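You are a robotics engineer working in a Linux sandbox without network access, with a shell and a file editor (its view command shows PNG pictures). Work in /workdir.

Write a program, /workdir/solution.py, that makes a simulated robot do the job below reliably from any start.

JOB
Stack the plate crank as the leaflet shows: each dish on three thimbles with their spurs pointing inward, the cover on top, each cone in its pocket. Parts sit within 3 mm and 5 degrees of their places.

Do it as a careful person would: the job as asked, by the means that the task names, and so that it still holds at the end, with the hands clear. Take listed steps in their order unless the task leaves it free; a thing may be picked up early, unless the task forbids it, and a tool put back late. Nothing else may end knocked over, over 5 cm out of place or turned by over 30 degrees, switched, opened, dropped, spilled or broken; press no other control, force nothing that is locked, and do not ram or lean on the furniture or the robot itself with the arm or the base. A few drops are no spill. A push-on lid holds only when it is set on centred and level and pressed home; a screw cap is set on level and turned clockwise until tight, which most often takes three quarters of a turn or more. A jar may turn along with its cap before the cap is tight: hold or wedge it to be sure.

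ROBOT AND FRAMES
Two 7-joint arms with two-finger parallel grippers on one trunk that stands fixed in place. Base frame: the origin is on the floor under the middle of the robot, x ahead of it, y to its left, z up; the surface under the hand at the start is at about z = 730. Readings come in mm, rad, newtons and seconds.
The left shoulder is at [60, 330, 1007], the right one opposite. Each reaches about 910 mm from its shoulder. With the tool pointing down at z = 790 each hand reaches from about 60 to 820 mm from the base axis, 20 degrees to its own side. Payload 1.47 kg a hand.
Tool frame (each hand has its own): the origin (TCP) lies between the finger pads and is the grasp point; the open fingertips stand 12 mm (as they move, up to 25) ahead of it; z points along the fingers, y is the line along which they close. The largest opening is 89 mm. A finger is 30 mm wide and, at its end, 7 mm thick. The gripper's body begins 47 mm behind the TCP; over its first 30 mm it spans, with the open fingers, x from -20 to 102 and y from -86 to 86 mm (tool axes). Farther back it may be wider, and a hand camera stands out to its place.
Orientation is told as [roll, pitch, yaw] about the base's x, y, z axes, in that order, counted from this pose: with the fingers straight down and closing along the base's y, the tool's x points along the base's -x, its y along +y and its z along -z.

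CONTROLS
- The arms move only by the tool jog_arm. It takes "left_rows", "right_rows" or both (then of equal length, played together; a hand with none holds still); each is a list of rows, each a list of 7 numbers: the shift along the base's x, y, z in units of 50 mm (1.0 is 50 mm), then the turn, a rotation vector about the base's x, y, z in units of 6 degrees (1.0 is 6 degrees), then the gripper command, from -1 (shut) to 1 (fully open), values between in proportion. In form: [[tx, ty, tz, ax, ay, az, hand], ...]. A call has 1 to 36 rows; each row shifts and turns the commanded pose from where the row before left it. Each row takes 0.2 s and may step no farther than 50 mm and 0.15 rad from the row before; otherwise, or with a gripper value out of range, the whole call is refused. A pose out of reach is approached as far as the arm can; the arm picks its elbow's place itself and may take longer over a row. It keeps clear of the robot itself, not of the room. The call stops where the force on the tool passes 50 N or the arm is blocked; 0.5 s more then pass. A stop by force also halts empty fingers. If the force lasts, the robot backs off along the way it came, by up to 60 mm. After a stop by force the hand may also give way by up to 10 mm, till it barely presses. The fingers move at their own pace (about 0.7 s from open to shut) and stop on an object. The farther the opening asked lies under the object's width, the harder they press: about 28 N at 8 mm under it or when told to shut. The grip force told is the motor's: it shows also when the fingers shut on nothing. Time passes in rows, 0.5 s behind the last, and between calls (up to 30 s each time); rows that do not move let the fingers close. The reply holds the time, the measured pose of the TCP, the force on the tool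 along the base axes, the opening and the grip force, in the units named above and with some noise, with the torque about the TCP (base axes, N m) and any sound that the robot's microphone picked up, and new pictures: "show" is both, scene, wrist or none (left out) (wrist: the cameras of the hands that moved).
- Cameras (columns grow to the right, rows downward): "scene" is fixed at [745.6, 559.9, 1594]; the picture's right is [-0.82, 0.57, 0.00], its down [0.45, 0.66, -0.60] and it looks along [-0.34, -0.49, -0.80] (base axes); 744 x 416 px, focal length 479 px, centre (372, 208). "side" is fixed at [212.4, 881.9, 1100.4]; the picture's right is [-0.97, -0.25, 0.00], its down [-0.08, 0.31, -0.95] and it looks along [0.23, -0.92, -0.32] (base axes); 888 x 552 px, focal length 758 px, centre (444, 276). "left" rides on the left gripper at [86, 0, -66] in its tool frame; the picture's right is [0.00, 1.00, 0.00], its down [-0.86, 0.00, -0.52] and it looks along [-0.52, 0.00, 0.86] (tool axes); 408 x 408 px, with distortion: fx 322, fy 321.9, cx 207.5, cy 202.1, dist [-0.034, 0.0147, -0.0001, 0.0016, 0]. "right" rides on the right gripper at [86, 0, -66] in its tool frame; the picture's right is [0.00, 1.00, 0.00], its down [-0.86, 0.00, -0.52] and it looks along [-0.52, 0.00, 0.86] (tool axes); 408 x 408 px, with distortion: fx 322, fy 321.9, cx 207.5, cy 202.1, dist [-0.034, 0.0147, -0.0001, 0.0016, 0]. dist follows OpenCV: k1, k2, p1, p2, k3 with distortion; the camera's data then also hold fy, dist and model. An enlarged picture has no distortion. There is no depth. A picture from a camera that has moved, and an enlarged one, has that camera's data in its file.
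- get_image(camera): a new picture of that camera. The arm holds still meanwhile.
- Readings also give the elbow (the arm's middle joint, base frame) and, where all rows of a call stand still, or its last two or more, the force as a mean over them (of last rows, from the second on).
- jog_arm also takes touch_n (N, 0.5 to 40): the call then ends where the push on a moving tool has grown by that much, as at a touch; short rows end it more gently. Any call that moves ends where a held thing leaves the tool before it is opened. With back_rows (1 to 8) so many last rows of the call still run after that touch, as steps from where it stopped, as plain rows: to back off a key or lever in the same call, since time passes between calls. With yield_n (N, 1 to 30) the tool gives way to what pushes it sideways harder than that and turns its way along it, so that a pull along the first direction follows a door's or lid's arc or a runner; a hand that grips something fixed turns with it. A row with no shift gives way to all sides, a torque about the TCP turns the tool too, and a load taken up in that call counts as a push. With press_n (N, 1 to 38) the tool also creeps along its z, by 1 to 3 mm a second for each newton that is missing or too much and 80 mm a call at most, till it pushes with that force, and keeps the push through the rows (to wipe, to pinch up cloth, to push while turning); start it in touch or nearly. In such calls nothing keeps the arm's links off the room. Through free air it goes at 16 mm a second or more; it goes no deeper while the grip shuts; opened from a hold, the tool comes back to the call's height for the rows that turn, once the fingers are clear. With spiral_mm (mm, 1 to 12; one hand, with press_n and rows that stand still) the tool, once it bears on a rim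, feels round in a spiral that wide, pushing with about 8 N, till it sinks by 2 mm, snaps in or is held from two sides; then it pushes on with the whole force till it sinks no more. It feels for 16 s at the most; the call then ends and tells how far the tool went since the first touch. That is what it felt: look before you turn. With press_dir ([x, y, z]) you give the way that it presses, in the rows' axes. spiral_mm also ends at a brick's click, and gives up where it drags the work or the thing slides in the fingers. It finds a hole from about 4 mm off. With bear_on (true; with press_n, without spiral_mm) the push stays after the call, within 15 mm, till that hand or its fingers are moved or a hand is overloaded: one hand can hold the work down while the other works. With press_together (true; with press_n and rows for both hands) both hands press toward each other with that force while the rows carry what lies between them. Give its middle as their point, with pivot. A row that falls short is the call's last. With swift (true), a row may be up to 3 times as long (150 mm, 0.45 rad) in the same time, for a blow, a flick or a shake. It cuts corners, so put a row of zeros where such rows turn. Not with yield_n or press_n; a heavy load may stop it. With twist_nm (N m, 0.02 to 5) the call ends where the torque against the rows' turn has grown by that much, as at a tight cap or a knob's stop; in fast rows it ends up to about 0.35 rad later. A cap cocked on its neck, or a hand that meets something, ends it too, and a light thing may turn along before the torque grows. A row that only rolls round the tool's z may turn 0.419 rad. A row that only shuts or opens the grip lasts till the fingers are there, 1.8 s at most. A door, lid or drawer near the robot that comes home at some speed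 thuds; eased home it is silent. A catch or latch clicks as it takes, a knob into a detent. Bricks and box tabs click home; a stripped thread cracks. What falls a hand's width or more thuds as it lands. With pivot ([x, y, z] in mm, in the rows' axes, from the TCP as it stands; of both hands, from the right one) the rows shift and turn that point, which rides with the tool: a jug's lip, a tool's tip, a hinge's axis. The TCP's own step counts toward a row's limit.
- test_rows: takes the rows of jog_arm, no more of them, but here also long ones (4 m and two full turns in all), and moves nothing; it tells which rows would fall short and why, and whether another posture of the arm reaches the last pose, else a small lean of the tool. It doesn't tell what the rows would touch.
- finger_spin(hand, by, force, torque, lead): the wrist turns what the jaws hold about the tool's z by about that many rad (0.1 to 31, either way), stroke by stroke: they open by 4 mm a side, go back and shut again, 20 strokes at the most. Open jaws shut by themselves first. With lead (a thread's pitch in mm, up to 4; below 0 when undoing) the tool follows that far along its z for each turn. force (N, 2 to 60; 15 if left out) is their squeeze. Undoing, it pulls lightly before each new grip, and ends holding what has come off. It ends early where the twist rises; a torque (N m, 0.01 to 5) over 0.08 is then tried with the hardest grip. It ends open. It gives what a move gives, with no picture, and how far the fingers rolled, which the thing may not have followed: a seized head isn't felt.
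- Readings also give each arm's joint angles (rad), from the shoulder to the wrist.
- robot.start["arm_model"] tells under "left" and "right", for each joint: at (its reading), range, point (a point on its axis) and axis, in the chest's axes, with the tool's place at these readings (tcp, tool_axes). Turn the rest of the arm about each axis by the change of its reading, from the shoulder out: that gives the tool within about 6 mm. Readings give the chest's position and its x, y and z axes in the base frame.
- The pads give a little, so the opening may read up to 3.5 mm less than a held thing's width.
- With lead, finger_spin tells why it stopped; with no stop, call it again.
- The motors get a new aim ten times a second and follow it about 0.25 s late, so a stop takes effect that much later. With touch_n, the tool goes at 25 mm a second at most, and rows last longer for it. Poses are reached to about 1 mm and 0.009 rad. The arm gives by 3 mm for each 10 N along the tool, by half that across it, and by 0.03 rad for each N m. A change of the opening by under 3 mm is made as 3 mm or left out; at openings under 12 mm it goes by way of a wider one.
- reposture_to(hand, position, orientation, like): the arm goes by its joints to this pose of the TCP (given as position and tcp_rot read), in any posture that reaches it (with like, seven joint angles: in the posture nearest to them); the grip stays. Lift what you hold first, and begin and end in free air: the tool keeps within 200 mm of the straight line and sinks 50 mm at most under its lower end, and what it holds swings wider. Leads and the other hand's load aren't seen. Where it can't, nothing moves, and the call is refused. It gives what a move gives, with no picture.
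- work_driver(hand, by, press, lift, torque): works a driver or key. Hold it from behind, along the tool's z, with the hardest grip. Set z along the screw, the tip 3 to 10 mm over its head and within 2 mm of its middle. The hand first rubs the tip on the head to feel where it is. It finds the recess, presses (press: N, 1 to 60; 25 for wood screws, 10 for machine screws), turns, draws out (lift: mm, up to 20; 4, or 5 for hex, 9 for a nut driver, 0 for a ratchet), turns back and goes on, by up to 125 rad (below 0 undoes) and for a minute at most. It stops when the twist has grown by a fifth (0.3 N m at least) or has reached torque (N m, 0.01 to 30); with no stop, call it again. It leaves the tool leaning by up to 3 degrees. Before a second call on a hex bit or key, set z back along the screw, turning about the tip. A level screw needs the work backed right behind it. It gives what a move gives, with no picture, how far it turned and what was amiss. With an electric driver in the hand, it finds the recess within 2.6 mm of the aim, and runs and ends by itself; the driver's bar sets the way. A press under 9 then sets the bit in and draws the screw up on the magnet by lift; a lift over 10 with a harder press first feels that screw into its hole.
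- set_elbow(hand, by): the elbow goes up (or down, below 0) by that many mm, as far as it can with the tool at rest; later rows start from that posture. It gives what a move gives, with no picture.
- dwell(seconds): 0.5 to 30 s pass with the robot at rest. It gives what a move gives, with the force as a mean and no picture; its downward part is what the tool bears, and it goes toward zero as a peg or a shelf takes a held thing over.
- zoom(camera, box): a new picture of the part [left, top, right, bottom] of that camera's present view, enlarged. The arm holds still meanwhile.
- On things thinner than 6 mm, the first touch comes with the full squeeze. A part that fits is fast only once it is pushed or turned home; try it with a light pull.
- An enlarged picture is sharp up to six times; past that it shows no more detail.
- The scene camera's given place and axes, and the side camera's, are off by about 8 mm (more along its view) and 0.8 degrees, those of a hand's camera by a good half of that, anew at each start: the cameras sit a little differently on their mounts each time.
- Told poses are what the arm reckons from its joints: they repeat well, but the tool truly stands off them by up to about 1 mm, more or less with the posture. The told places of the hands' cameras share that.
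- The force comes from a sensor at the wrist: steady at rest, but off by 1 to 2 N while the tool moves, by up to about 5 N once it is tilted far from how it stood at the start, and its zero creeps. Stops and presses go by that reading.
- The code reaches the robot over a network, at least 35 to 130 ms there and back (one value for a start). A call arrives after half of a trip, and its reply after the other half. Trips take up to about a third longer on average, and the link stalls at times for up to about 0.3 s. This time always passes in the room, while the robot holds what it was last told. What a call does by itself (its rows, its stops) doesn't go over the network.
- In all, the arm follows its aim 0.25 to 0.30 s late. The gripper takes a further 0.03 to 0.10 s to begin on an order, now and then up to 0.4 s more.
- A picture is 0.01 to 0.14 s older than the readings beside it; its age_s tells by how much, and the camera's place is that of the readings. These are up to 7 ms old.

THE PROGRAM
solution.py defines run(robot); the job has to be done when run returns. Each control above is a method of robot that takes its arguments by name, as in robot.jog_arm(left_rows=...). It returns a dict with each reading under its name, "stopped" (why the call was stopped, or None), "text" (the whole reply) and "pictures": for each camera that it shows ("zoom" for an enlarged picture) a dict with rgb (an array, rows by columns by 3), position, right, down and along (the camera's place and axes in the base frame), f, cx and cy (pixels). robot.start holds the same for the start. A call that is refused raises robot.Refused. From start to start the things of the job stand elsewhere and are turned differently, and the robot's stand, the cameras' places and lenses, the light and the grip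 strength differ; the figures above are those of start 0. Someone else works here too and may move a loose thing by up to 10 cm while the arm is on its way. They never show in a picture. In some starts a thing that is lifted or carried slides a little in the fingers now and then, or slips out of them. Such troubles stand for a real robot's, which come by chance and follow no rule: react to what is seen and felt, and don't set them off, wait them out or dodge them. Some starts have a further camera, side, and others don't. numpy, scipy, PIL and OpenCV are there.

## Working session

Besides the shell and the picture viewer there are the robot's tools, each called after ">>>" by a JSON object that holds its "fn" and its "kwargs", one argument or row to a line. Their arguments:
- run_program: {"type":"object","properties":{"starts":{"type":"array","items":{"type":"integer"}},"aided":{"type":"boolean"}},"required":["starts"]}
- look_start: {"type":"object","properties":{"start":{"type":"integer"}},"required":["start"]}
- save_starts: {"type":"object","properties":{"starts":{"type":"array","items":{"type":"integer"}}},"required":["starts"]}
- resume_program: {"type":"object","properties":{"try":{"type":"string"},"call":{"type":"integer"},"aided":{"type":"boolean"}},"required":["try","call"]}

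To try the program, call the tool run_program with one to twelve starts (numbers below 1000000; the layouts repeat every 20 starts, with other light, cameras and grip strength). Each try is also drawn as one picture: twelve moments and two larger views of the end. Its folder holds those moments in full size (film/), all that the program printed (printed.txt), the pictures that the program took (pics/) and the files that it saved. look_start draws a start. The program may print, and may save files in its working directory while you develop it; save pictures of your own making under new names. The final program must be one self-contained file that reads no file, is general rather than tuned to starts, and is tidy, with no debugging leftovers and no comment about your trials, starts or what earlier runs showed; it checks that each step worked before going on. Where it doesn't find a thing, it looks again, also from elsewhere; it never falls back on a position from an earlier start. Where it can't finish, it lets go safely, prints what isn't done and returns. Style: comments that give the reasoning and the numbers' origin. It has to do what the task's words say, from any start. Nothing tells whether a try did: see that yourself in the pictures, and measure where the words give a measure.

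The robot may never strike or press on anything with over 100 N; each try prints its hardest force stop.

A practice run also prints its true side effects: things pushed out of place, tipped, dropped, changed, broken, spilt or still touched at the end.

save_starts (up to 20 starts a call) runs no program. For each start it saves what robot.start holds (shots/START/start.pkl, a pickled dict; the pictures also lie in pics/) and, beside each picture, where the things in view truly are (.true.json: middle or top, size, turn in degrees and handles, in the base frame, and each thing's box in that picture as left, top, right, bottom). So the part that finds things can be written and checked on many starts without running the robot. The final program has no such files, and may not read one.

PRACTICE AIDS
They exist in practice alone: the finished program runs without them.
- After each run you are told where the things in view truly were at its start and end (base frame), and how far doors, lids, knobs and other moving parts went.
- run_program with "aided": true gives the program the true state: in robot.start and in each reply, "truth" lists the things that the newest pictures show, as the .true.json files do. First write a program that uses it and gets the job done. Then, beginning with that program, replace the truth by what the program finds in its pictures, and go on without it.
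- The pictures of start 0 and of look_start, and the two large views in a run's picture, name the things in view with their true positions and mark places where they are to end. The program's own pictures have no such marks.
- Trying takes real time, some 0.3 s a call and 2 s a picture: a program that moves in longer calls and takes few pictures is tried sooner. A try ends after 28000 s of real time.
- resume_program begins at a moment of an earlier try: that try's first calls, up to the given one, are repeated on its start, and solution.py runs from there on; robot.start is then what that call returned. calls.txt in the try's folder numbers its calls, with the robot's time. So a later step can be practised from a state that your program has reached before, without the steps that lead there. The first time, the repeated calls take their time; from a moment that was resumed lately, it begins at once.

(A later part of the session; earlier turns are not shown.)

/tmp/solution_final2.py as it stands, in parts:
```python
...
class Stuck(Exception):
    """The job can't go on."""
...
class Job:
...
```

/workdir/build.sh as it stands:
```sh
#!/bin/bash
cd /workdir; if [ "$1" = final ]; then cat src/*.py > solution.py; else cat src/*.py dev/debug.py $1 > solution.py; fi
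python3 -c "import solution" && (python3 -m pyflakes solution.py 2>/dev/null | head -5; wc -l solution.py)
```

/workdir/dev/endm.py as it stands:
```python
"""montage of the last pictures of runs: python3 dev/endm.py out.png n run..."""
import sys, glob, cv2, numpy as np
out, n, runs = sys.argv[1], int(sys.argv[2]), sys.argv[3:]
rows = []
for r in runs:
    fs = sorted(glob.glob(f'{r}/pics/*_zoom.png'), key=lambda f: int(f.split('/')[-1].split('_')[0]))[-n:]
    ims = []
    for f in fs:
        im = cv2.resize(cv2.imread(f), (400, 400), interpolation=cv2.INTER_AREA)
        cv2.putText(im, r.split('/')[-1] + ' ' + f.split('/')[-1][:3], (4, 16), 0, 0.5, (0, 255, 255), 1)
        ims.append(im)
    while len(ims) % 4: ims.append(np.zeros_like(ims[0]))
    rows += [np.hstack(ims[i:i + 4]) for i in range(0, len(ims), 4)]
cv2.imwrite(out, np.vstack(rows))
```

>>> {"fn": "run_program", "kwargs": {
  "starts": [140,141,142,143,144,145,146,147,148,149]
}}

```text
start 140: the program ran to its end; ended at 864 s after 567 calls; force stops 0; side effects: none; picture: runs/044_start140/film.png
truly, at the start (base frame, mm): crank base middle [467.0, -35.0, 754.0], turned -90.0 degrees; kiln thimble middle [376.0, -196.0, 761.0], turned 95.0 degrees; kiln thimble middle [453.0, -201.0, 761.0], turned 132.0 degrees; kiln thimble middle [541.0, -159.0, 761.0], turned 118.0 degrees; glazed dish middle [379.0, 321.0, 750.0], turned -54.0 degrees; kiln thimble middle [352.0, -288.0, 761.0], turned 169.0 degrees; kiln thimble middle [592.0, -228.0, 761.0], turned -114.0 degrees; kiln thimble middle [469.0, -285.0, 761.0], turned 169.0 degrees; glazed dish middle [515.0, 155.0, 750.0], turned -90.0 degrees; kiln thimble middle [589.0, -347.0, 761.0], turned 171.0 degrees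; kiln thimble middle [674.0, -373.0, 761.0], turned -115.0 degrees; kiln thimble middle [654.0, -290.0, 761.0], turned 19.0 degrees; glazed dish middle [390.0, 155.0, 750.0], turned -90.0 degrees; kiln thimble middle [467.0, -356.0, 761.0], turned 71.0 degrees; kiln thimble middle [452.0, -415.0, 761.0], turned 115.0 degrees; kiln thimble middle [403.0, -295.0, 761.0], turned 171.0 degrees
truly, at the end (base frame, mm): crank base middle [467.0, -35.0, 754.0], turned -90.0 degrees; kiln thimble middle [457.0, 8.0, 777.0], turned -150.0 degrees; kiln thimble middle [530.0, -35.0, 777.0], turned 90.0 degrees; kiln thimble middle [457.0, -77.0, 777.0], turned -30.0 degrees; glazed dish middle [482.0, -35.0, 775.0], turned -145.0 degrees; kiln thimble middle [457.0, -76.0, 837.0], turned -30.0 degrees; kiln thimble middle [457.0, -76.0, 807.0], turned -30.0 degrees; kiln thimble middle [530.0, -35.0, 807.0], turned 90.0 degrees; glazed dish middle [482.0, -35.0, 805.0], turned -134.0 degrees; kiln thimble middle [458.0, 8.0, 837.0], turned -150.0 degrees; kiln thimble middle [457.0, 8.0, 867.0], turned -150.0 degrees; kiln thimble middle [530.0, -34.0, 837.0], turned 90.0 degrees; glazed dish middle [482.0, -35.0, 835.0], turned -76.0 degrees; kiln thimble middle [457.0, -77.0, 867.0], turned -30.0 degrees; kiln thimble middle [531.0, -35.0, 867.0], turned 90.0 degrees; kiln thimble middle [458.0, 8.0, 807.0], turned -149.0 degrees
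The crank is stacked.

start 141: the program ran to its end; ended at 826 s after 537 calls; force stops 0; side effects: none; picture: runs/044_start141/film.png
truly, at the start (base frame, mm): crank base middle [376.0, 40.0, 754.0], turned 93.0 degrees; kiln thimble middle [245.0, -158.0, 761.0], turned 15.0 degrees; kiln thimble middle [383.0, -91.0, 761.0], turned -19.0 degrees; kiln thimble middle [266.0, -88.0, 761.0], turned 95.0 degrees; glazed dish middle [267.0, 408.0, 750.0], turned 108.0 degrees; kiln thimble middle [297.0, -219.0, 761.0], turned 39.0 degrees; kiln thimble middle [355.0, -224.0, 761.0], turned 143.0 degrees; kiln thimble middle [458.0, -222.0, 761.0], turned 43.0 degrees; glazed dish middle [415.0, 205.0, 750.0], turned -90.0 degrees; kiln thimble middle [277.0, -293.0, 761.0], turned 117.0 degrees; kiln thimble middle [366.0, -317.0, 761.0], turned 118.0 degrees; kiln thimble middle [475.0, -372.0, 761.0], turned 77.0 degrees; glazed dish middle [290.0, 205.0, 750.0], turned -90.0 degrees; kiln thimble middle [567.0, -304.0, 761.0], turned 158.0 degrees; kiln thimble middle [280.0, -383.0, 761.0], turned 134.0 degrees; kiln thimble middle [557.0, -389.0, 761.0], turned 78.0 degrees
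truly, at the end (base frame, mm): crank base middle [376.0, 40.0, 754.0], turned 92.0 degrees; kiln thimble middle [388.0, -2.0, 777.0], turned 33.0 degrees; kiln thimble middle [384.0, 83.0, 777.0], turned 152.0 degrees; kiln thimble middle [312.0, 38.0, 777.0], turned -88.0 degrees; glazed dish middle [361.0, 40.0, 775.0], turned 110.0 degrees; kiln thimble middle [312.0, 38.0, 807.0], turned -87.0 degrees; kiln thimble middle [385.0, 83.0, 807.0], turned 152.0 degrees; kiln thimble middle [388.0, -2.0, 807.0], turned 32.0 degrees; glazed dish middle [362.0, 40.0, 805.0], turned 180.0 degrees; kiln thimble middle [384.0, 83.0, 837.0], turned 152.0 degrees; kiln thimble middle [313.0, 38.0, 837.0], turned -87.0 degrees; kiln thimble middle [313.0, 39.0, 867.0], turned -87.0 degrees; glazed dish middle [362.0, 40.0, 835.0], turned -105.0 degrees; kiln thimble middle [388.0, -2.0, 837.0], turned 33.0 degrees; kiln thimble middle [385.0, 83.0, 867.0], turned 152.0 degrees; kiln thimble middle [389.0, -2.0, 867.0], turned 32.0 degrees
The crank is stacked.

start 142: the program ran to its end; ended at 863 s after 562 calls; force stops 0; side effects: none; picture: runs/044_start142/film.png
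truly, at the start (base frame, mm): crank base middle [417.0, -185.0, 754.0], turned -90.0 degrees; kiln thimble middle [319.0, -329.0, 761.0], turned 140.0 degrees; kiln thimble middle [430.0, -365.0, 761.0], turned 27.0 degrees; kiln thimble middle [498.0, -370.0, 761.0], turned 96.0 degrees; glazed dish middle [285.0, 110.0, 750.0], turned 180.0 degrees; kiln thimble middle [327.0, -419.0, 761.0], turned 106.0 degrees; kiln thimble middle [405.0, -424.0, 761.0], turned 143.0 degrees; kiln thimble middle [478.0, -423.0, 761.0], turned 130.0 degrees; glazed dish middle [465.0, 5.0, 750.0], turned -90.0 degrees; kiln thimble middle [625.0, -480.0, 761.0], turned -79.0 degrees; kiln thimble middle [323.0, -556.0, 761.0], turned 140.0 degrees; kiln thimble middle [463.0, -492.0, 761.0], turned -158.0 degrees; glazed dish middle [340.0, 5.0, 750.0], turned -90.0 degrees; kiln thimble middle [588.0, -575.0, 761.0], turned -109.0 degrees; kiln thimble middle [330.0, -471.0, 761.0], turned 49.0 degrees; kiln thimble middle [452.0, -576.0, 761.0], turned 177.0 degrees
truly, at the end (base frame, mm): crank base middle [417.0, -185.0, 754.0], turned -90.0 degrees; kiln thimble middle [407.0, -227.0, 777.0], turned -30.0 degrees; kiln thimble middle [481.0, -185.0, 777.0], turned 90.0 degrees; kiln thimble middle [407.0, -142.0, 777.0], turned -150.0 degrees; glazed dish middle [431.0, -185.0, 775.0], turned 60.0 degrees; kiln thimble middle [407.0, -143.0, 807.0], turned -150.0 degrees; kiln thimble middle [407.0, -227.0, 807.0], turned -29.0 degrees; kiln thimble middle [480.0, -185.0, 807.0], turned 90.0 degrees; glazed dish middle [431.0, -185.0, 805.0], turned -106.0 degrees; kiln thimble middle [407.0, -143.0, 837.0], turned -150.0 degrees; kiln thimble middle [407.0,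 -228.0, 867.0], turned -30.0 degrees; kiln thimble middle [407.0, -228.0, 837.0], turned -30.0 degrees; glazed dish middle [431.0, -186.0, 835.0], turned 30.0 degrees; kiln thimble middle [408.0, -143.0, 867.0], turned -150.0 degrees; kiln thimble middle [480.0, -185.0, 837.0], turned 90.0 degrees; kiln thimble middle [480.0, -185.0, 867.0], turned 90.0 degrees
The crank is stacked.

start 143: the program ran to its end; ended at 862 s after 568 calls; force stops 0; side effects: none; picture: runs/044_start143/film.png
truly, at the start (base frame, mm): crank base middle [454.0, -104.0, 754.0], turned -7.0 degrees; kiln thimble middle [355.0, -343.0, 761.0], turned 145.0 degrees; kiln thimble middle [374.0, -284.0, 761.0], turned 82.0 degrees; kiln thimble middle [597.0, -171.0, 761.0], turned -117.0 degrees; glazed dish middle [382.0, 233.0, 750.0], turned 90.0 degrees; kiln thimble middle [406.0, -359.0, 761.0], turned -7.0 degrees; kiln thimble middle [476.0, -363.0, 761.0], turned 12.0 degrees; kiln thimble middle [535.0, -302.0, 761.0], turned 143.0 degrees; glazed dish middle [524.0, 59.0, 750.0], turned -91.0 degrees; kiln thimble middle [374.0, -436.0, 761.0], turned 116.0 degrees; kiln thimble middle [506.0, -439.0, 761.0], turned 172.0 degrees; kiln thimble middle [627.0, -540.0, 761.0], turned 152.0 degrees; glazed dish middle [399.0, 62.0, 750.0], turned -91.0 degrees; kiln thimble middle [556.0, -435.0, 761.0], turned 161.0 degrees; kiln thimble middle [662.0, -460.0, 761.0], turned -104.0 degrees; kiln thimble middle [340.0, -515.0, 761.0], turned 163.0 degrees
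truly, at the end (base frame, mm): crank base middle [454.0, -104.0, 754.0], turned -7.0 degrees; kiln thimble middle [495.0, -119.0, 807.0], turned 54.0 degrees; kiln thimble middle [462.0, -41.0, 777.0], turned 173.0 degrees; kiln thimble middle [495.0, -120.0, 777.0], turned 53.0 degrees; glazed dish middle [456.0, -90.0, 775.0], turned -8.0 degrees; kiln thimble middle [462.0, -41.0, 807.0], turned 173.0 degrees; kiln thimble middle [411.0, -109.0, 807.0], turned -68.0 degrees; kiln thimble middle [411.0, -109.0, 777.0], turned -66.0 degrees; glazed dish middle [455.0, -89.0, 805.0], turned -159.0 degrees; kiln thimble middle [463.0, -41.0, 837.0], turned 173.0 degrees; kiln thimble middle [495.0, -119.0, 837.0], turned 52.0 degrees; kiln thimble middle [412.0, -108.0, 867.0], turned -67.0 degrees; glazed dish middle [456.0, -90.0, 835.0], turned -159.0 degrees; kiln thimble middle [411.0, -108.0, 837.0], turned -67.0 degrees; kiln thimble middle [495.0, -120.0, 867.0], turned 53.0 degrees; kiln thimble middle [463.0, -41.0, 867.0], turned 173.0 degrees
Trying again: the thimble isn't where it was seen.
The crank is stacked.

start 144: the program ran to its end; ended at 946 s after 596 calls; force stops 0; side effects: none; picture: runs/044_start144/film.png
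truly, at the start (base frame, mm): crank base middle [495.0, -95.0, 754.0], turned 21.0 degrees; kiln thimble middle [426.0, -246.0, 761.0], turned 95.0 degrees; kiln thimble middle [637.0, -69.0, 761.0], turned -178.0 degrees; kiln thimble middle [585.0, -320.0, 761.0], turned -168.0 degrees; glazed dish middle [431.0, 301.0, 750.0], turned 8.0 degrees; kiln thimble middle [647.0, -296.0, 761.0], turned -119.0 degrees; kiln thimble middle [501.0, -282.0, 761.0], turned 173.0 degrees; kiln thimble middle [483.0, -339.0, 761.0], turned 157.0 degrees; glazed dish middle [565.0, 105.0, 750.0], turned -90.0 degrees; kiln thimble middle [411.0, -376.0, 761.0], turned 151.0 degrees; kiln thimble middle [507.0, -405.0, 761.0], turned 103.0 degrees; kiln thimble middle [558.0, -412.0, 761.0], turned -169.0 degrees; glazed dish middle [440.0, 105.0, 750.0], turned -90.0 degrees; kiln thimble middle [411.0, -472.0, 761.0], turned -132.0 degrees; kiln thimble middle [652.0, -350.0, 761.0], turned -140.0 degrees; kiln thimble middle [602.0, -437.0, 761.0], turned -168.0 degrees
truly, at the end (base frame, mm): crank base middle [496.0, -95.0, 754.0], turned 21.0 degrees; kiln thimble middle [473.0, -36.0, 777.0], turned -159.0 degrees; kiln thimble middle [539.0, -90.0, 777.0], turned 81.0 degrees; kiln thimble middle [539.0, -89.0, 807.0], turned 81.0 degrees; glazed dish middle [491.0, -82.0, 775.0], turned 27.0 degrees; kiln thimble middle [461.0, -120.0, 807.0], turned -39.0 degrees; kiln thimble middle [460.0, -120.0, 777.0], turned -38.0 degrees; kiln thimble middle [473.0, -36.0, 807.0], turned -159.0 degrees; glazed dish middle [491.0, -82.0, 805.0], turned 112.0 degrees; kiln thimble middle [539.0, -90.0, 837.0], turned 81.0 degrees; kiln thimble middle [460.0, -120.0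, 837.0], turned -39.0 degrees; kiln thimble middle [539.0, -89.0, 867.0], turned 81.0 degrees; glazed dish middle [491.0, -82.0, 835.0], turned -128.0 degrees; kiln thimble middle [460.0, -120.0, 867.0], turned -39.0 degrees; kiln thimble middle [474.0, -36.0, 837.0], turned -158.0 degrees; kiln thimble middle [474.0, -37.0, 867.0], turned -159.0 degrees
The thimble stopped 3.4 mm above its seat; aiming again.
Trying again: the left hand ended 38 mm from its goal (stopped in row 4 (left hand): the held thing left the tool; the commanded pose is now the measured one).
The crank is stacked.

start 145: the program ran to its end; ended at 824 s after 540 calls; force stops 0; side effects: none; picture: runs/044_start145/film.png
truly, at the start (base frame, mm): crank base middle [367.0, -85.0, 754.0], turned -90.0 degrees; kiln thimble middle [415.0, -220.0, 761.0], turned 8.0 degrees; kiln thimble middle [353.0, -251.0, 761.0], turned 132.0 degrees; kiln thimble middle [486.0, -217.0, 761.0], turned -135.0 degrees; glazed dish middle [257.0, 261.0, 750.0], turned -89.0 degrees; kiln thimble middle [292.0, -297.0, 761.0], turned 115.0 degrees; kiln thimble middle [375.0, -316.0, 761.0], turned 90.0 degrees; kiln thimble middle [438.0, -308.0, 761.0], turned 63.0 degrees; glazed dish middle [415.0, 105.0, 750.0], turned -90.0 degrees; kiln thimble middle [277.0, -393.0, 761.0], turned 117.0 degrees; kiln thimble middle [463.0, -443.0, 761.0], turned 130.0 degrees; kiln thimble middle [550.0, -380.0, 761.0], turned -22.0 degrees; glazed dish middle [301.0, 98.0, 750.0], turned -173.0 degrees; kiln thimble middle [239.0, -479.0, 761.0], turned -122.0 degrees; kiln thimble middle [353.0, -440.0, 761.0], turned -52.0 degrees; kiln thimble middle [439.0, -376.0, 761.0],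 turned 165.0 degrees
truly, at the end (base frame, mm): crank base middle [367.0, -85.0, 754.0], turned -90.0 degrees; kiln thimble middle [357.0, -127.0, 777.0], turned -30.0 degrees; kiln thimble middle [356.0, -42.0, 777.0], turned -150.0 degrees; kiln thimble middle [430.0, -85.0, 777.0], turned 90.0 degrees; glazed dish middle [381.0, -84.0, 775.0], turned -118.0 degrees; kiln thimble middle [357.0, -127.0, 807.0], turned -30.0 degrees; kiln thimble middle [430.0, -85.0, 807.0], turned 90.0 degrees; kiln thimble middle [356.0, -42.0, 807.0], turned -150.0 degrees; glazed dish middle [381.0, -84.0, 805.0], turned 178.0 degrees; kiln thimble middle [430.0, -86.0, 837.0], turned 90.0 degrees; kiln thimble middle [430.0, -86.0, 867.0], turned 89.0 degrees; kiln thimble middle [357.0, -42.0, 837.0], turned -149.0 degrees; glazed dish middle [381.0, -84.0, 835.0], turned -143.0 degrees; kiln thimble middle [357.0, -42.0, 867.0], turned -150.0 degrees; kiln thimble middle [357.0, -127.0, 867.0], turned -31.0 degrees; kiln thimble middle [356.0, -126.0, 837.0], turned -29.0 degrees
The crank is stacked.

start 146: the program ran to its end; ended at 933 s after 582 calls; force stops 0; side effects: none; picture: runs/044_start146/film.png
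truly, at the start (base frame, mm): crank base middle [417.0, -85.0, 754.0], turned -90.0 degrees; kiln thimble middle [322.0, -270.0, 761.0], turned -113.0 degrees; kiln thimble middle [410.0, -226.0, 761.0], turned -128.0 degrees; kiln thimble middle [481.0, -220.0, 761.0], turned 55.0 degrees; glazed dish middle [327.0, 261.0, 750.0], turned 134.0 degrees; kiln thimble middle [421.0, -328.0, 761.0], turned -107.0 degrees; kiln thimble middle [544.0, -178.0, 761.0], turned -154.0 degrees; kiln thimble middle [495.0, -301.0, 761.0], turned 134.0 degrees; glazed dish middle [590.0, 43.0, 750.0], turned 23.0 degrees; kiln thimble middle [288.0, -433.0, 761.0], turned 153.0 degrees; kiln thimble middle [400.0, -408.0, 761.0], turned 79.0 degrees; kiln thimble middle [308.0, -364.0, 761.0], turned 46.0 degrees; glazed dish middle [340.0, 105.0, 750.0], turned -90.0 degrees; kiln thimble middle [323.0, -491.0, 761.0], turned -164.0 degrees; kiln thimble middle [402.0, -465.0, 761.0], turned 115.0 degrees; kiln thimble middle [548.0, -460.0, 761.0], turned 58.0 degrees
truly, at the end (base frame, mm): crank base middle [417.0, -85.0, 754.0], turned -90.0 degrees; kiln thimble middle [407.0, -128.0, 807.0], turned -29.0 degrees; kiln thimble middle [480.0, -85.0, 777.0], turned 90.0 degrees; kiln thimble middle [407.0, -42.0, 777.0], turned -150.0 degrees; glazed dish middle [431.0, -85.0, 775.0], turned -32.0 degrees; kiln thimble middle [407.0, -42.0, 807.0], turned -150.0 degrees; kiln thimble middle [407.0, -128.0, 777.0], turned -30.0 degrees; kiln thimble middle [480.0, -85.0, 807.0], turned 90.0 degrees; glazed dish middle [432.0, -86.0, 805.0], turned 34.0 degrees; kiln thimble middle [407.0, -43.0, 837.0], turned -150.0 degrees; kiln thimble middle [481.0, -85.0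, 837.0], turned 90.0 degrees; kiln thimble middle [408.0, -128.0, 837.0], turned -31.0 degrees; glazed dish middle [431.0, -85.0, 835.0], turned -149.0 degrees; kiln thimble middle [408.0, -43.0, 867.0], turned -150.0 degrees; kiln thimble middle [407.0, -128.0, 867.0], turned -30.0 degrees; kiln thimble middle [481.0, -85.0, 867.0], turned 91.0 degrees
Trying again: the thimble isn't where it was seen.
The crank is stacked.

start 147: the program ran to its end; ended at 827 s after 545 calls; force stops 0; side effects: none; picture: runs/044_start147/film.png
truly, at the start (base frame, mm): crank base middle [542.0, -58.0, 754.0], turned -176.0 degrees; kiln thimble middle [403.0, -33.0, 761.0], turned 156.0 degrees; kiln thimble middle [359.0, -205.0, 761.0], turned 56.0 degrees; kiln thimble middle [426.0, -235.0, 761.0], turned 15.0 degrees; glazed dish middle [390.0, 235.0, 750.0], turned -90.0 degrees; kiln thimble middle [354.0, -97.0, 761.0], turned 4.0 degrees; kiln thimble middle [515.0, -243.0, 761.0], turned 91.0 degrees; kiln thimble middle [401.0, -143.0, 761.0], turned 173.0 degrees; glazed dish middle [515.0, 105.0, 750.0], turned -90.0 degrees; kiln thimble middle [381.0, -378.0, 761.0], turned 162.0 degrees; kiln thimble middle [491.0, -493.0, 761.0], turned 162.0 degrees; kiln thimble middle [654.0, -388.0, 761.0], turned 95.0 degrees; glazed dish middle [390.0, 105.0, 750.0], turned -90.0 degrees; kiln thimble middle [404.0, -481.0, 761.0], turned 178.0 degrees; kiln thimble middle [514.0, -346.0, 761.0], turned 18.0 degrees; kiln thimble middle [559.0, -433.0, 761.0], turned -160.0 degrees
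truly, at the end (base frame, mm): crank base middle [542.0, -58.0, 754.0], turned -176.0 degrees; kiln thimble middle [499.0, -51.0, 777.0], turned -116.0 degrees; kiln thimble middle [583.0, -45.0, 837.0], turned 123.0 degrees; kiln thimble middle [548.0, -122.0, 837.0], turned 5.0 degrees; glazed dish middle [543.0, -72.0, 775.0], turned 150.0 degrees; kiln thimble middle [548.0, -122.0, 777.0], turned 4.0 degrees; kiln thimble middle [499.0, -51.0, 837.0], turned -115.0 degrees; kiln thimble middle [584.0, -45.0, 807.0], turned 125.0 degrees; glazed dish middle [542.0, -73.0, 805.0], turned -101.0 degrees; kiln thimble middle [548.0, -122.0, 867.0], turned 6.0 degrees; kiln thimble middle [499.0, -51.0, 807.0], turned -116.0 degrees; kiln thimble middle [583.0, -45.0, 777.0], turned 125.0 degrees; glazed dish middle [543.0, -74.0, 835.0], turned 153.0 degrees; kiln thimble middle [548.0, -121.0, 807.0], turned 5.0 degrees; kiln thimble middle [498.0, -52.0, 867.0], turned -116.0 degrees; kiln thimble middle [583.0, -45.0, 867.0], turned 125.0 degrees
The crank is stacked.

start 148: the program ran to its end; ended at 1098 s after 668 calls; force stops 0; side effects: none; picture: runs/044_start148/film.png
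truly, at the start (base frame, mm): crank base middle [496.0, -13.0, 754.0], turned 92.0 degrees; kiln thimble middle [426.0, -196.0, 761.0], turned 95.0 degrees; kiln thimble middle [501.0, -169.0, 761.0], turned -69.0 degrees; kiln thimble middle [598.0, -173.0, 761.0], turned 144.0 degrees; glazed dish middle [427.0, 309.0, 750.0], turned -82.0 degrees; kiln thimble middle [426.0, -269.0, 761.0], turned 106.0 degrees; kiln thimble middle [505.0, -274.0, 761.0], turned 143.0 degrees; kiln thimble middle [644.0, -72.0, 761.0], turned 179.0 degrees; glazed dish middle [679.0, 144.0, 750.0], turned -5.0 degrees; kiln thimble middle [385.0, -348.0, 761.0], turned 35.0 degrees; kiln thimble middle [486.0, -336.0, 761.0], turned 167.0 degrees; kiln thimble middle [697.0, -444.0, 761.0], turned 123.0 degrees; glazed dish middle [440.0, 155.0, 750.0], turned -90.0 degrees; kiln thimble middle [623.0, -359.0, 761.0], turned -6.0 degrees; kiln thimble middle [720.0, -292.0, 761.0], turned -70.0 degrees; kiln thimble middle [523.0, -442.0, 761.0], turned 128.0 degrees
truly, at the end (base frame, mm): crank base middle [496.0, -13.0, 754.0], turned 92.0 degrees; kiln thimble middle [432.0, -15.0, 777.0], turned -88.0 degrees; kiln thimble middle [504.0, 29.0, 777.0], turned 153.0 degrees; kiln thimble middle [508.0, -54.0, 777.0], turned 33.0 degrees; glazed dish middle [481.0, -14.0, 775.0], turned -171.0 degrees; kiln thimble middle [508.0, -54.0, 807.0], turned 32.0 degrees; kiln thimble middle [433.0, -15.0, 807.0], turned -88.0 degrees; kiln thimble middle [505.0, 29.0, 807.0], turned 153.0 degrees; glazed dish middle [482.0, -13.0, 805.0], turned -109.0 degrees; kiln thimble middle [433.0, -15.0, 837.0], turned -88.0 degrees; kiln thimble middle [504.0, 30.0, 837.0], turned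 153.0 degrees; kiln thimble middle [508.0, -55.0, 867.0], turned 32.0 degrees; glazed dish middle [482.0, -13.0, 835.0], turned -56.0 degrees; kiln thimble middle [504.0, 30.0, 867.0], turned 152.0 degrees; kiln thimble middle [508.0, -54.0, 837.0], turned 31.0 degrees; kiln thimble middle [433.0, -15.0, 867.0], turned -87.0 degrees
Trying again: the thimble isn't where it was seen.
The crank is stacked.

start 149: the program ran to its end; ended at 266 s after 170 calls; force stops 0; side effects: none; picture: runs/044_start149/film.png
truly, at the start (base frame, mm): crank base middle [456.0, -170.0, 754.0], turned -80.0 degrees; kiln thimble middle [314.0, -322.0, 761.0], turned 178.0 degrees; kiln thimble middle [403.0, -310.0, 761.0], turned 133.0 degrees; kiln thimble middle [476.0, -307.0, 761.0], turned 120.0 degrees; glazed dish middle [328.0, 273.0, 750.0], turned 99.0 degrees; kiln thimble middle [326.0, -379.0, 761.0], turned 107.0 degrees; kiln thimble middle [405.0, -383.0, 761.0], turned 144.0 degrees; kiln thimble middle [478.0, -381.0, 761.0], turned 131.0 degrees; glazed dish middle [564.0, 1.0, 750.0], turned -172.0 degrees; kiln thimble middle [328.0, -453.0, 761.0], turned 118.0 degrees; kiln thimble middle [397.0, -446.0, 761.0], turned 128.0 degrees; kiln thimble middle [593.0, -503.0, 761.0], turned -70.0 degrees; glazed dish middle [349.0, 13.0, 750.0], turned -74.0 degrees; kiln thimble middle [329.0, -526.0, 761.0], turned 129.0 degrees; kiln thimble middle [431.0, -533.0, 761.0], turned 96.0 degrees; kiln thimble middle [533.0, -535.0, 761.0], turned -62.0 degrees
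truly, at the end (base frame, mm): crank base middle [376.0, -183.0, 754.0], turned -80.0 degrees; kiln thimble middle [314.0, -322.0, 761.0], turned 178.0 degrees; kiln thimble middle [403.0, -310.0, 761.0], turned 133.0 degrees; kiln thimble middle [476.0, -307.0, 761.0], turned 120.0 degrees; glazed dish middle [328.0, 273.0, 750.0], turned 99.0 degrees; kiln thimble middle [326.0, -379.0, 761.0], turned 107.0 degrees; kiln thimble middle [405.0, -383.0, 761.0], turned 144.0 degrees; kiln thimble middle [478.0, -381.0, 761.0], turned 131.0 degrees; glazed dish middle [564.0, 1.0, 750.0], turned -172.0 degrees; kiln thimble middle [328.0, -453.0, 761.0], turned 118.0 degrees; kiln thimble middle [397.0, -446.0, 761.0], turned 128.0 degrees; kiln thimble middle [593.0, -503.0, 761.0], turned -70.0 degrees; glazed dish middle [349.0, 13.0, 750.0], turned -74.0 degrees; kiln thimble middle [329.0, -526.0, 761.0], turned 129.0 degrees; kiln thimble middle [431.0, -533.0, 761.0], turned 96.0 degrees; kiln thimble middle [533.0, -535.0, 761.0], turned -62.0 degrees
Looking again: the views of the base disagree.
Looking again: the views of the base disagree.
Looking again: the views of the base disagree.
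Looking again: the views of the base disagree.
Stopping: the base can't be found. Not done: thimble, thimble, thimble, blue dish, thimble, thimble, thimble, green dish, thimble, thimble, thimble, pink dish, thimble, thimble, thimble, white dish, cover, orange cone, yellow cone, purple cone
```

```bash
cd /workdir && ls runs/044_start149/pics | grep zoom.png | wc -l && python3 dev/endm.py /tmp/m.png 60 runs/044_start149 && python3 - <<'E'
import cv2,numpy as np
im=cv2.imread('/tmp/m.png'); t=[im[y:y+400,x:x+400] for y in range(0,im.shape[0],400) for x in range(0,1600,400)]
t=[cv2.resize(a,(280,280),interpolation=cv2.INTER_AREA) for a in t]
while len(t)%7: t.append(t[0]*0)
cv2.imwrite('pics/a.png',np.vstack([np.hstack(t[i:i+7]) for i in range(0,len(t),7)]))
E
cut -c1-150 runs/044_start149/calls.txt | head -5
```

```text
40
1 1.1 s jog_arm
2 4.5 s jog_arm
3 8.2 s jog_arm
4 10.2 s jog_arm
5 11.6 s set_elbow
```

View /workdir/pics/a.png

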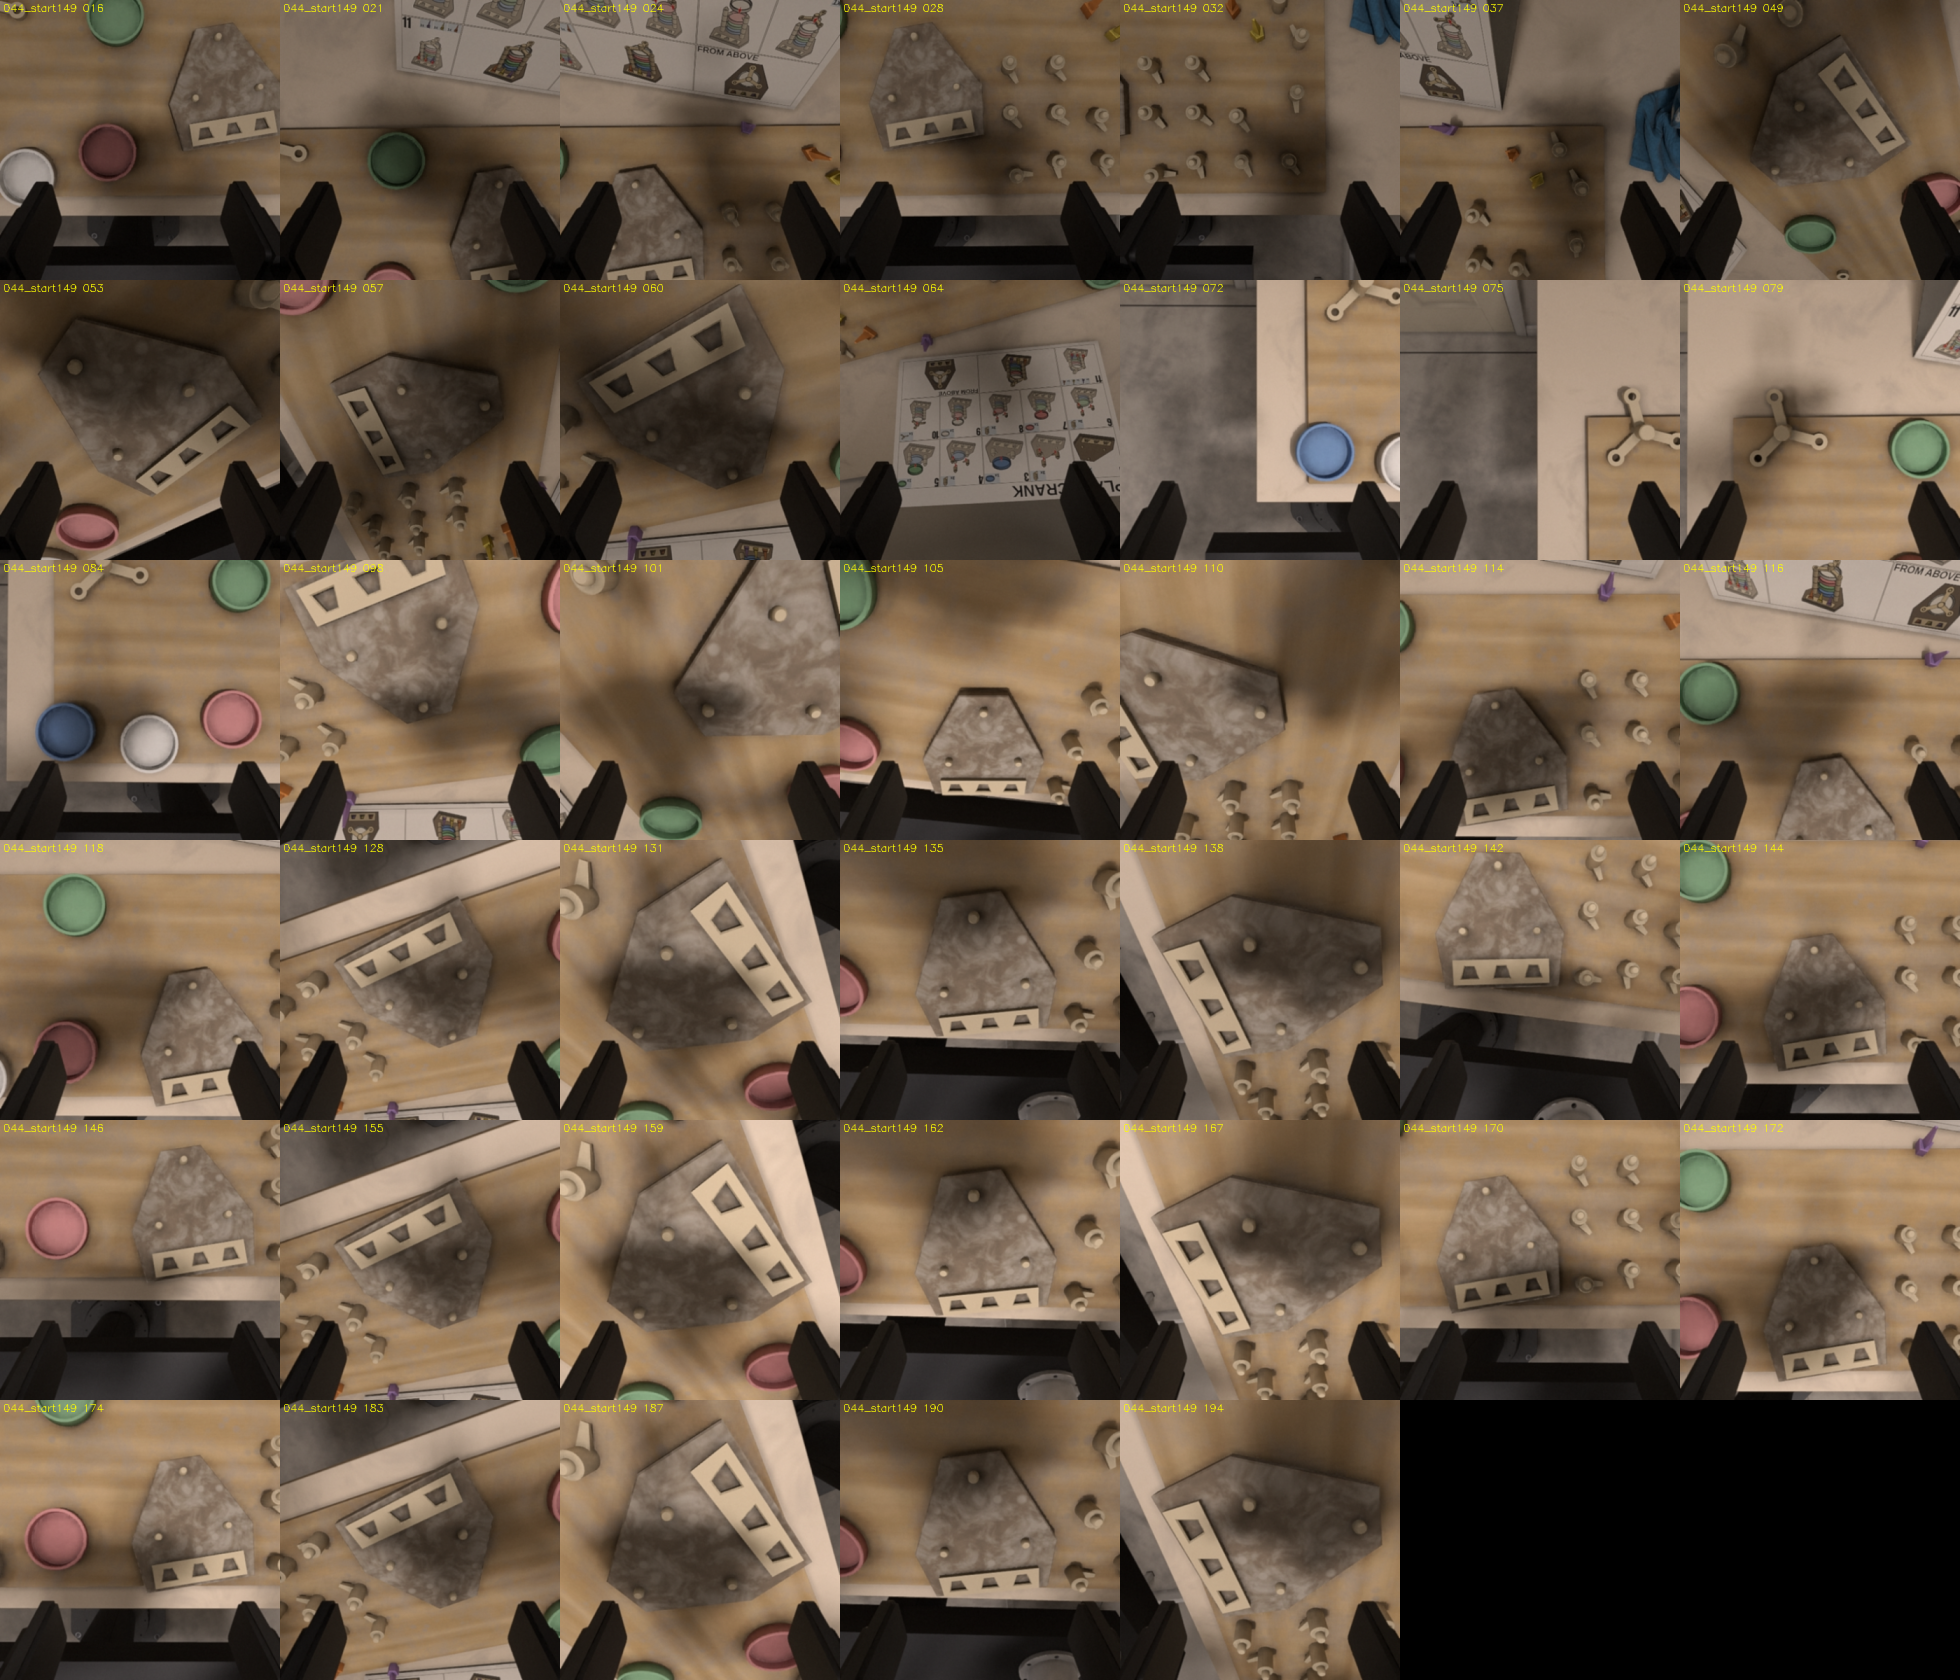

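```bash
cd /workdir && cat > /tmp/h2.py <<'E'
def _stop(self): raise Stuck('survey only')
Job.stack_up=_stop
E
./build.sh /tmp/h2.py
```

```text
1943 solution.py
```

>>> {"fn": "run_program", "kwargs": {
  "starts": [149],
  "aided": true
}}

```text
start 149: the program ran to its end; ended at 159 s after 95 calls; force stops 0; side effects: none; picture: runs/045_start149/film.png
truly, at the start (base frame, mm): crank base middle [456.0, -170.0, 754.0], turned -80.0 degrees; kiln thimble middle [314.0, -322.0, 761.0], turned 178.0 degrees; kiln thimble middle [403.0, -310.0, 761.0], turned 133.0 degrees; kiln thimble middle [476.0, -307.0, 761.0], turned 120.0 degrees; glazed dish middle [328.0, 273.0, 750.0], turned 99.0 degrees; kiln thimble middle [326.0, -379.0, 761.0], turned 107.0 degrees; kiln thimble middle [405.0, -383.0, 761.0], turned 144.0 degrees; kiln thimble middle [478.0, -381.0, 761.0], turned 131.0 degrees; glazed dish middle [564.0, 1.0, 750.0], turned -172.0 degrees; kiln thimble middle [328.0, -453.0, 761.0], turned 118.0 degrees; kiln thimble middle [397.0, -446.0, 761.0], turned 128.0 degrees; kiln thimble middle [593.0, -503.0, 761.0], turned -70.0 degrees; glazed dish middle [349.0, 13.0, 750.0], turned -74.0 degrees; kiln thimble middle [329.0, -526.0, 761.0], turned 129.0 degrees; kiln thimble middle [431.0, -533.0, 761.0], turned 96.0 degrees; kiln thimble middle [533.0, -535.0, 761.0], turned -62.0 degrees
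truly, at the end (base frame, mm): crank base middle [456.0, -170.0, 754.0], turned -80.0 degrees; kiln thimble middle [314.0, -322.0, 761.0], turned 178.0 degrees; kiln thimble middle [403.0, -310.0, 761.0], turned 133.0 degrees; kiln thimble middle [476.0, -307.0, 761.0], turned 120.0 degrees; glazed dish middle [328.0, 273.0, 750.0], turned 99.0 degrees; kiln thimble middle [326.0, -379.0, 761.0], turned 107.0 degrees; kiln thimble middle [405.0, -383.0, 761.0], turned 144.0 degrees; kiln thimble middle [478.0, -381.0, 761.0], turned 131.0 degrees; glazed dish middle [564.0, 1.0, 750.0], turned -172.0 degrees; kiln thimble middle [328.0, -453.0, 761.0], turned 118.0 degrees; kiln thimble middle [397.0, -446.0, 761.0], turned 128.0 degrees; kiln thimble middle [593.0, -503.0, 761.0], turned -70.0 degrees; glazed dish middle [349.0, 13.0, 750.0], turned -74.0 degrees; kiln thimble middle [329.0, -526.0, 761.0], turned 129.0 degrees; kiln thimble middle [431.0, -533.0, 761.0], turned 96.0 degrees; kiln thimble middle [533.0, -535.0, 761.0], turned -62.0 degrees
[88] Stopping: survey only. Not done: thimble, thimble, thimble, blue dish, thimble, thimble, thimble, green dish, thimble, thimble, thimble, pink dish, thimble, thimble, thimble, white dish, cover, orange cone, yellow cone, purple cone
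```

```bash
cd /workdir && ./build.sh final && cat runs/044_start149/pics/128_zoom.json; echo; cat runs/044_start149/pics/000_left.json; echo; cat dev/lib.py | head -60; grep -n "calibrate\|genexpr" runs/045_start149/debug.txt; cat runs/045_start149/debug.txt | head -30
```

```text
1878 solution.py
{"position": [226.8, -141.4, 986.9], "right": [0.3093, 0.951, -0.003], "down": [0.8116, -0.2623, 0.522], "along": [0.4956, -0.164, -0.8529], "f": 315.4, "cx": 208.1, "cy": 202.0, "age_s": 0.038}
{"position": [409.7, 195.4, 1056.8], "right": [0.0007, 1.0, -0.0012], "down": [0.8557, 0.0001, 0.5175], "along": [0.5175, -0.0013, -0.8557], "f": 322.0, "cx": 207.5, "cy": 202.1, "fy": 321.9, "dist": [-0.034, 0.0147, -0.0001, 0.0016, 0], "model": "radial", "age_s": 0.025}
import glob,pickle,json,sys,time,os
from PIL import Image
for _f in sorted(glob.glob('/workdir/src/*.py')): exec(compile(open(_f).read(),_f,'exec'))
def truth(s):
    t=json.load(open(glob.glob(f'/workdir/shots/{s%20}/pics/*scene.true.json')[0])); t=t if isinstance(t,list) else t.get('things',t)
    out=[]
    for o in t:
        c=np.array(o['centre']); a=o['yaw']+90
        if 'base' in o['name']: out.append(Thing('base',flat(c[0],c[1],742,a-180)@pose((-14.5,0,0))))
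        elif 'thimble' in o['name']: out.append(Thing('thimble',flat(c[0],c[1],742,a)@pose((-9,0,0))))
        else: out.append(Thing('dish',flat(c[0],c[1],742,0)))
    return out
def overlay(view,things,sc=1.0,label='',others=()):
    im=cv2.resize(view.rgb,None,fx=sc,fy=sc,interpolation=cv2.INTER_CUBIC if sc>=1 else cv2.INTER_AREA)
    m=cv2.resize(view.usable,im.shape[1::-1])>.5; im[cv2.morphologyEx(m.astype(np.uint8),cv2.MORPH_GRADIENT,np.ones((2,2)))>0]=(255,0,255)
    if things:
        e=Edges(view,things,others,1.25)
        if e.count:
            for u,w in zip((view.project(e.points)+.5)*sc-.5,e.nearest(.5)[1]): cv2.circle(im,tuple(np.round(u*16).astype(int).tolist()),11,(0,255,255) if w>.3 else (255,0,0),-1,cv2.LINE_AA,4)
    cv2.putText(im,label,(4,14),0,.45,(255,255,0),1); return im
def mont(ims,n,out='/workdir/pics/a.png'):
    ims=list(ims)
    while len(ims)%n: ims.append(0*ims[0])
    Image.fromarray(np.vstack([np.hstack(ims[i:i+n]) for i in range(0,len(ims),n)])).save(out)
def ps(T): return f'({T[0,3]:.1f},{T[1,3]:.1f},{T[2,3]:.1f}) yaw {yaw_of(T):.1f} tilt {tilt_of(T):.1f}'
class FakeHand:
    def __init__(s,d): s.__dict__.update(d); s.opening=89; s.mount_doubt=1.5; s.lens=dict(f=322); s.offset=np.array([0,0,d.get('rise',0)]) if 'offset' not in d else d['offset']; s.cast=d.get('cast',np.zeros(2))
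def mkview(h,v):
    C=v['told_tool']@h.told_mount; h.pose=pose(h.offset)@v['told_tool']
    return View(h,dict(rgb=v['rgb'],f=v['f'],cx=v['centre'][0]+.5,cy=v['centre'][1]+.5,position=C[:3,3],right=C[:3,0],down=C[:3,1],along=C[:3,2]))
SURV=[22,23,24,26,27,30,31,32,34,37,38,39]
def survey(s):
    d=pickle.load(open(glob.glob(f'/workdir/runs/010_start{s}/survey.pkl')[0],'rb')); out={}
    off=d['right']['base'][:3,3]-d['left']['base'][:3,3]
    for side,n in (('right',6),('left',4)):
        h=FakeHand(d[side]['hand'])
        if side=='left':
            for v in d[side]['V']: v['told_tool']=pose(off)@v['told_tool']
        V=[mkview(h,v) for v in d[side]['V']]; out[side]=V[:n]; out[side+'_cal']=V[n:n+4]; out[side+'_leaf']=V[-1]
    out['base']=Thing('base',d['right']['base']); out['all']=out['right']+out['left']; return out
def mosaic(views,z=750,xs=(180,850),ys=(-700,560)):
    X,Y=np.meshgrid(np.arange(xs[1],xs[0],-1.),np.arange(ys[1],ys[0],-1.),indexing='ij'); P=np.stack([X,Y,0*X+z],-1)
    best=np.full(X.shape,1e9); out=np.zeros(X.shape+(3,),np.uint8)
    for v in views:
        uv=v.project(P); d=np.where(sample(v.usable,uv)>.99,norm(P-v.camera[:3,3],axis=-1),1e10); m=d<best; out[m]=sample(v.rgb,uv)[m]; best[m]=d[m]
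    return out
def load(run):
    d=pickle.load(open(glob.glob(f'/workdir/runs/{run}*/debug.pkl')[0],'rb')); d['dir']=glob.glob(f'/workdir/runs/{run}*')[0]
    d['pics']=sorted(glob.glob(d['dir']+'/pics/*_zoom.png'),key=lambda p:int(os.path.basename(p).split('_')[0]))[-len(d['views']):]; return d
def getview(d,n):
    v=dict(d['views'][n]); v['rgb']=np.array(Image.open(d['pics'][n]).convert('RGB'))
    h=FakeHand(dict(mount=v['mount'],told_mount=v['told_mount'],offset=v['offset'],cast=v['cast'])); h.opening=v['opening']; h.mount_doubt=1
    return mkview(h,v)
def show(run,ns,cols=3,size=600,raw=False):
    d=load(run); ims=[]
    for n in ns:
        v=getview(d,n); L=[l for l in d['log'] if l[1]==n]; last={}
        for l in L: last[l[0]]=l
        things=[Thing(k,p) for l in last.values() for k,p in l[3]]
        sc=size/v.rgb.shape[0]
5:[49 72s]   calibrate v6 base q0.72 L6546 (470.8,-167.8,742.0) y-170.5 t0.0 d(0.2,-1.6,-0.0|-0.0,-0.0,0.0)
11:[88 130s]   calibrate v15 base q0.74 L6131 (471.0,-167.8,742.0) y-171.0 t0.1 d(0.2,-0.0,0.0|0.0,-0.1,-0.5)
[31 42s]   find_one v0 base q0.60 L5218 (470.6,-166.2,741.9) y-170.6 t0.0 d(0.6,-2.2,-0.1|0.0,-0.0,-0.6)
[31 42s]   find_one v0 base q0.46 L5561 (470.5,-164.5,730.0) y-170.3 t0.0 d(0.5,-0.5,0.0|-0.0,0.0,-0.3)
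[36 55s] STOP stopped in row 9 (right hand): the force on the tool changed by as much as was asked; the commanded pose now lies on the row's line, as far along as the tool got [([470.4, -166.7, 782.2], 0.0)]
[36 55s]   feel True d(-0.2,-0.5,7.2|0.2,0.1,-0.1) [-0.1  0.   0.2] 0.0
[49 72s]   calibrate v6 base q0.72 L6546 (470.8,-167.8,742.0) y-170.5 t0.0 d(0.2,-1.6,-0.0|-0.0,-0.0,0.0)
[52 77s]   find_one v10 leaflet q0.69 L1461 (681.1,-206.9,730.1) y-8.8 t0.0 d(1.1,3.1,0.1|-0.0,-0.0,0.2)
[52 77s]   find_one v10 leaflet q0.48 L1398 (620.8,-203.2,730.0) y0.5 t0.0 d(-3.2,18.8,-0.0|0.0,-0.0,0.5)
[52 77s]   find_one v10 leaflet q0.51 L1217 (619.9,-115.8,730.0) y0.5 t0.0 d(-4.1,-1.8,-0.0|0.0,-0.0,0.5)
[75 113s] STOP stopped in row 10 (left hand): the force on the tool changed by as much as was asked; the commanded pose now lies on the row's line, as far along as the tool got [([470.6, -167.8, 782.4], 0.0)]
[75 113s]   feel True d(-0.2,-0.0,7.4|-0.1,-0.1,-0.0) [-0.2  0.   0.5] 0.0
[88 130s]   calibrate v15 base q0.74 L6131 (471.0,-167.8,742.0) y-171.0 t0.1 d(0.2,-0.0,0.0|0.0,-0.1,-0.5)
[88 130s]   find_one v0 board q0.70 L4782 (447.9,-143.4,729.9) y0.5 t0.0 d(-2.1,0.6,-0.1|0.0,-0.0,-0.2)
[88 130s]   find_one v0 board q0.57 L3960 (447.2,-60.0,730.0) y0.5 t0.0 d(1.2,-0.0,-0.0|0.0,-0.0,-0.3)
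[88 130s]   find_one v0 board q0.48 L4195 (448.4,-210.2,730.0) y0.5 t0.0 d(-1.6,1.8,-0.0|0.0,-0.0,-0.2)
[88 130s] stock 17s blue dish [327. 273. 742.] t3, pink dish [349.  13. 740.], white dish [310. 142. 742.], green dish [564.   0. 741.], cover [590. 214. 741.], yellow cone [ 536. -474.  742.], orange cone [ 577. -434.  743.], purple cone [ 616. -332.  742.], thimble [ 441. -532.  742.], thimble [ 584. -506.  742.], thimble [ 409. -304.  743.], thimble [ 405. -441.  742.], thimble [ 410. -376.  742.], thimble [ 485. -375.  742.], thimble [ 526. -540.  742.], thimble [ 484. -303.  743.], thimble [ 336. -521.  742.], thimble [ 335. -376.  742.], thimble [ 336. -448.  742.], thimble [ 315. -312.  742.]
[88 130s] !! Stopping: survey only. Not done: thimble, thimble, thimble, blue dish, thimble, thimble, thimble, green dish, thimble, thimble, thimble, pink dish, thimble, thimble, thimble, white dish, cover, orange cone, yellow cone, purple cone
```

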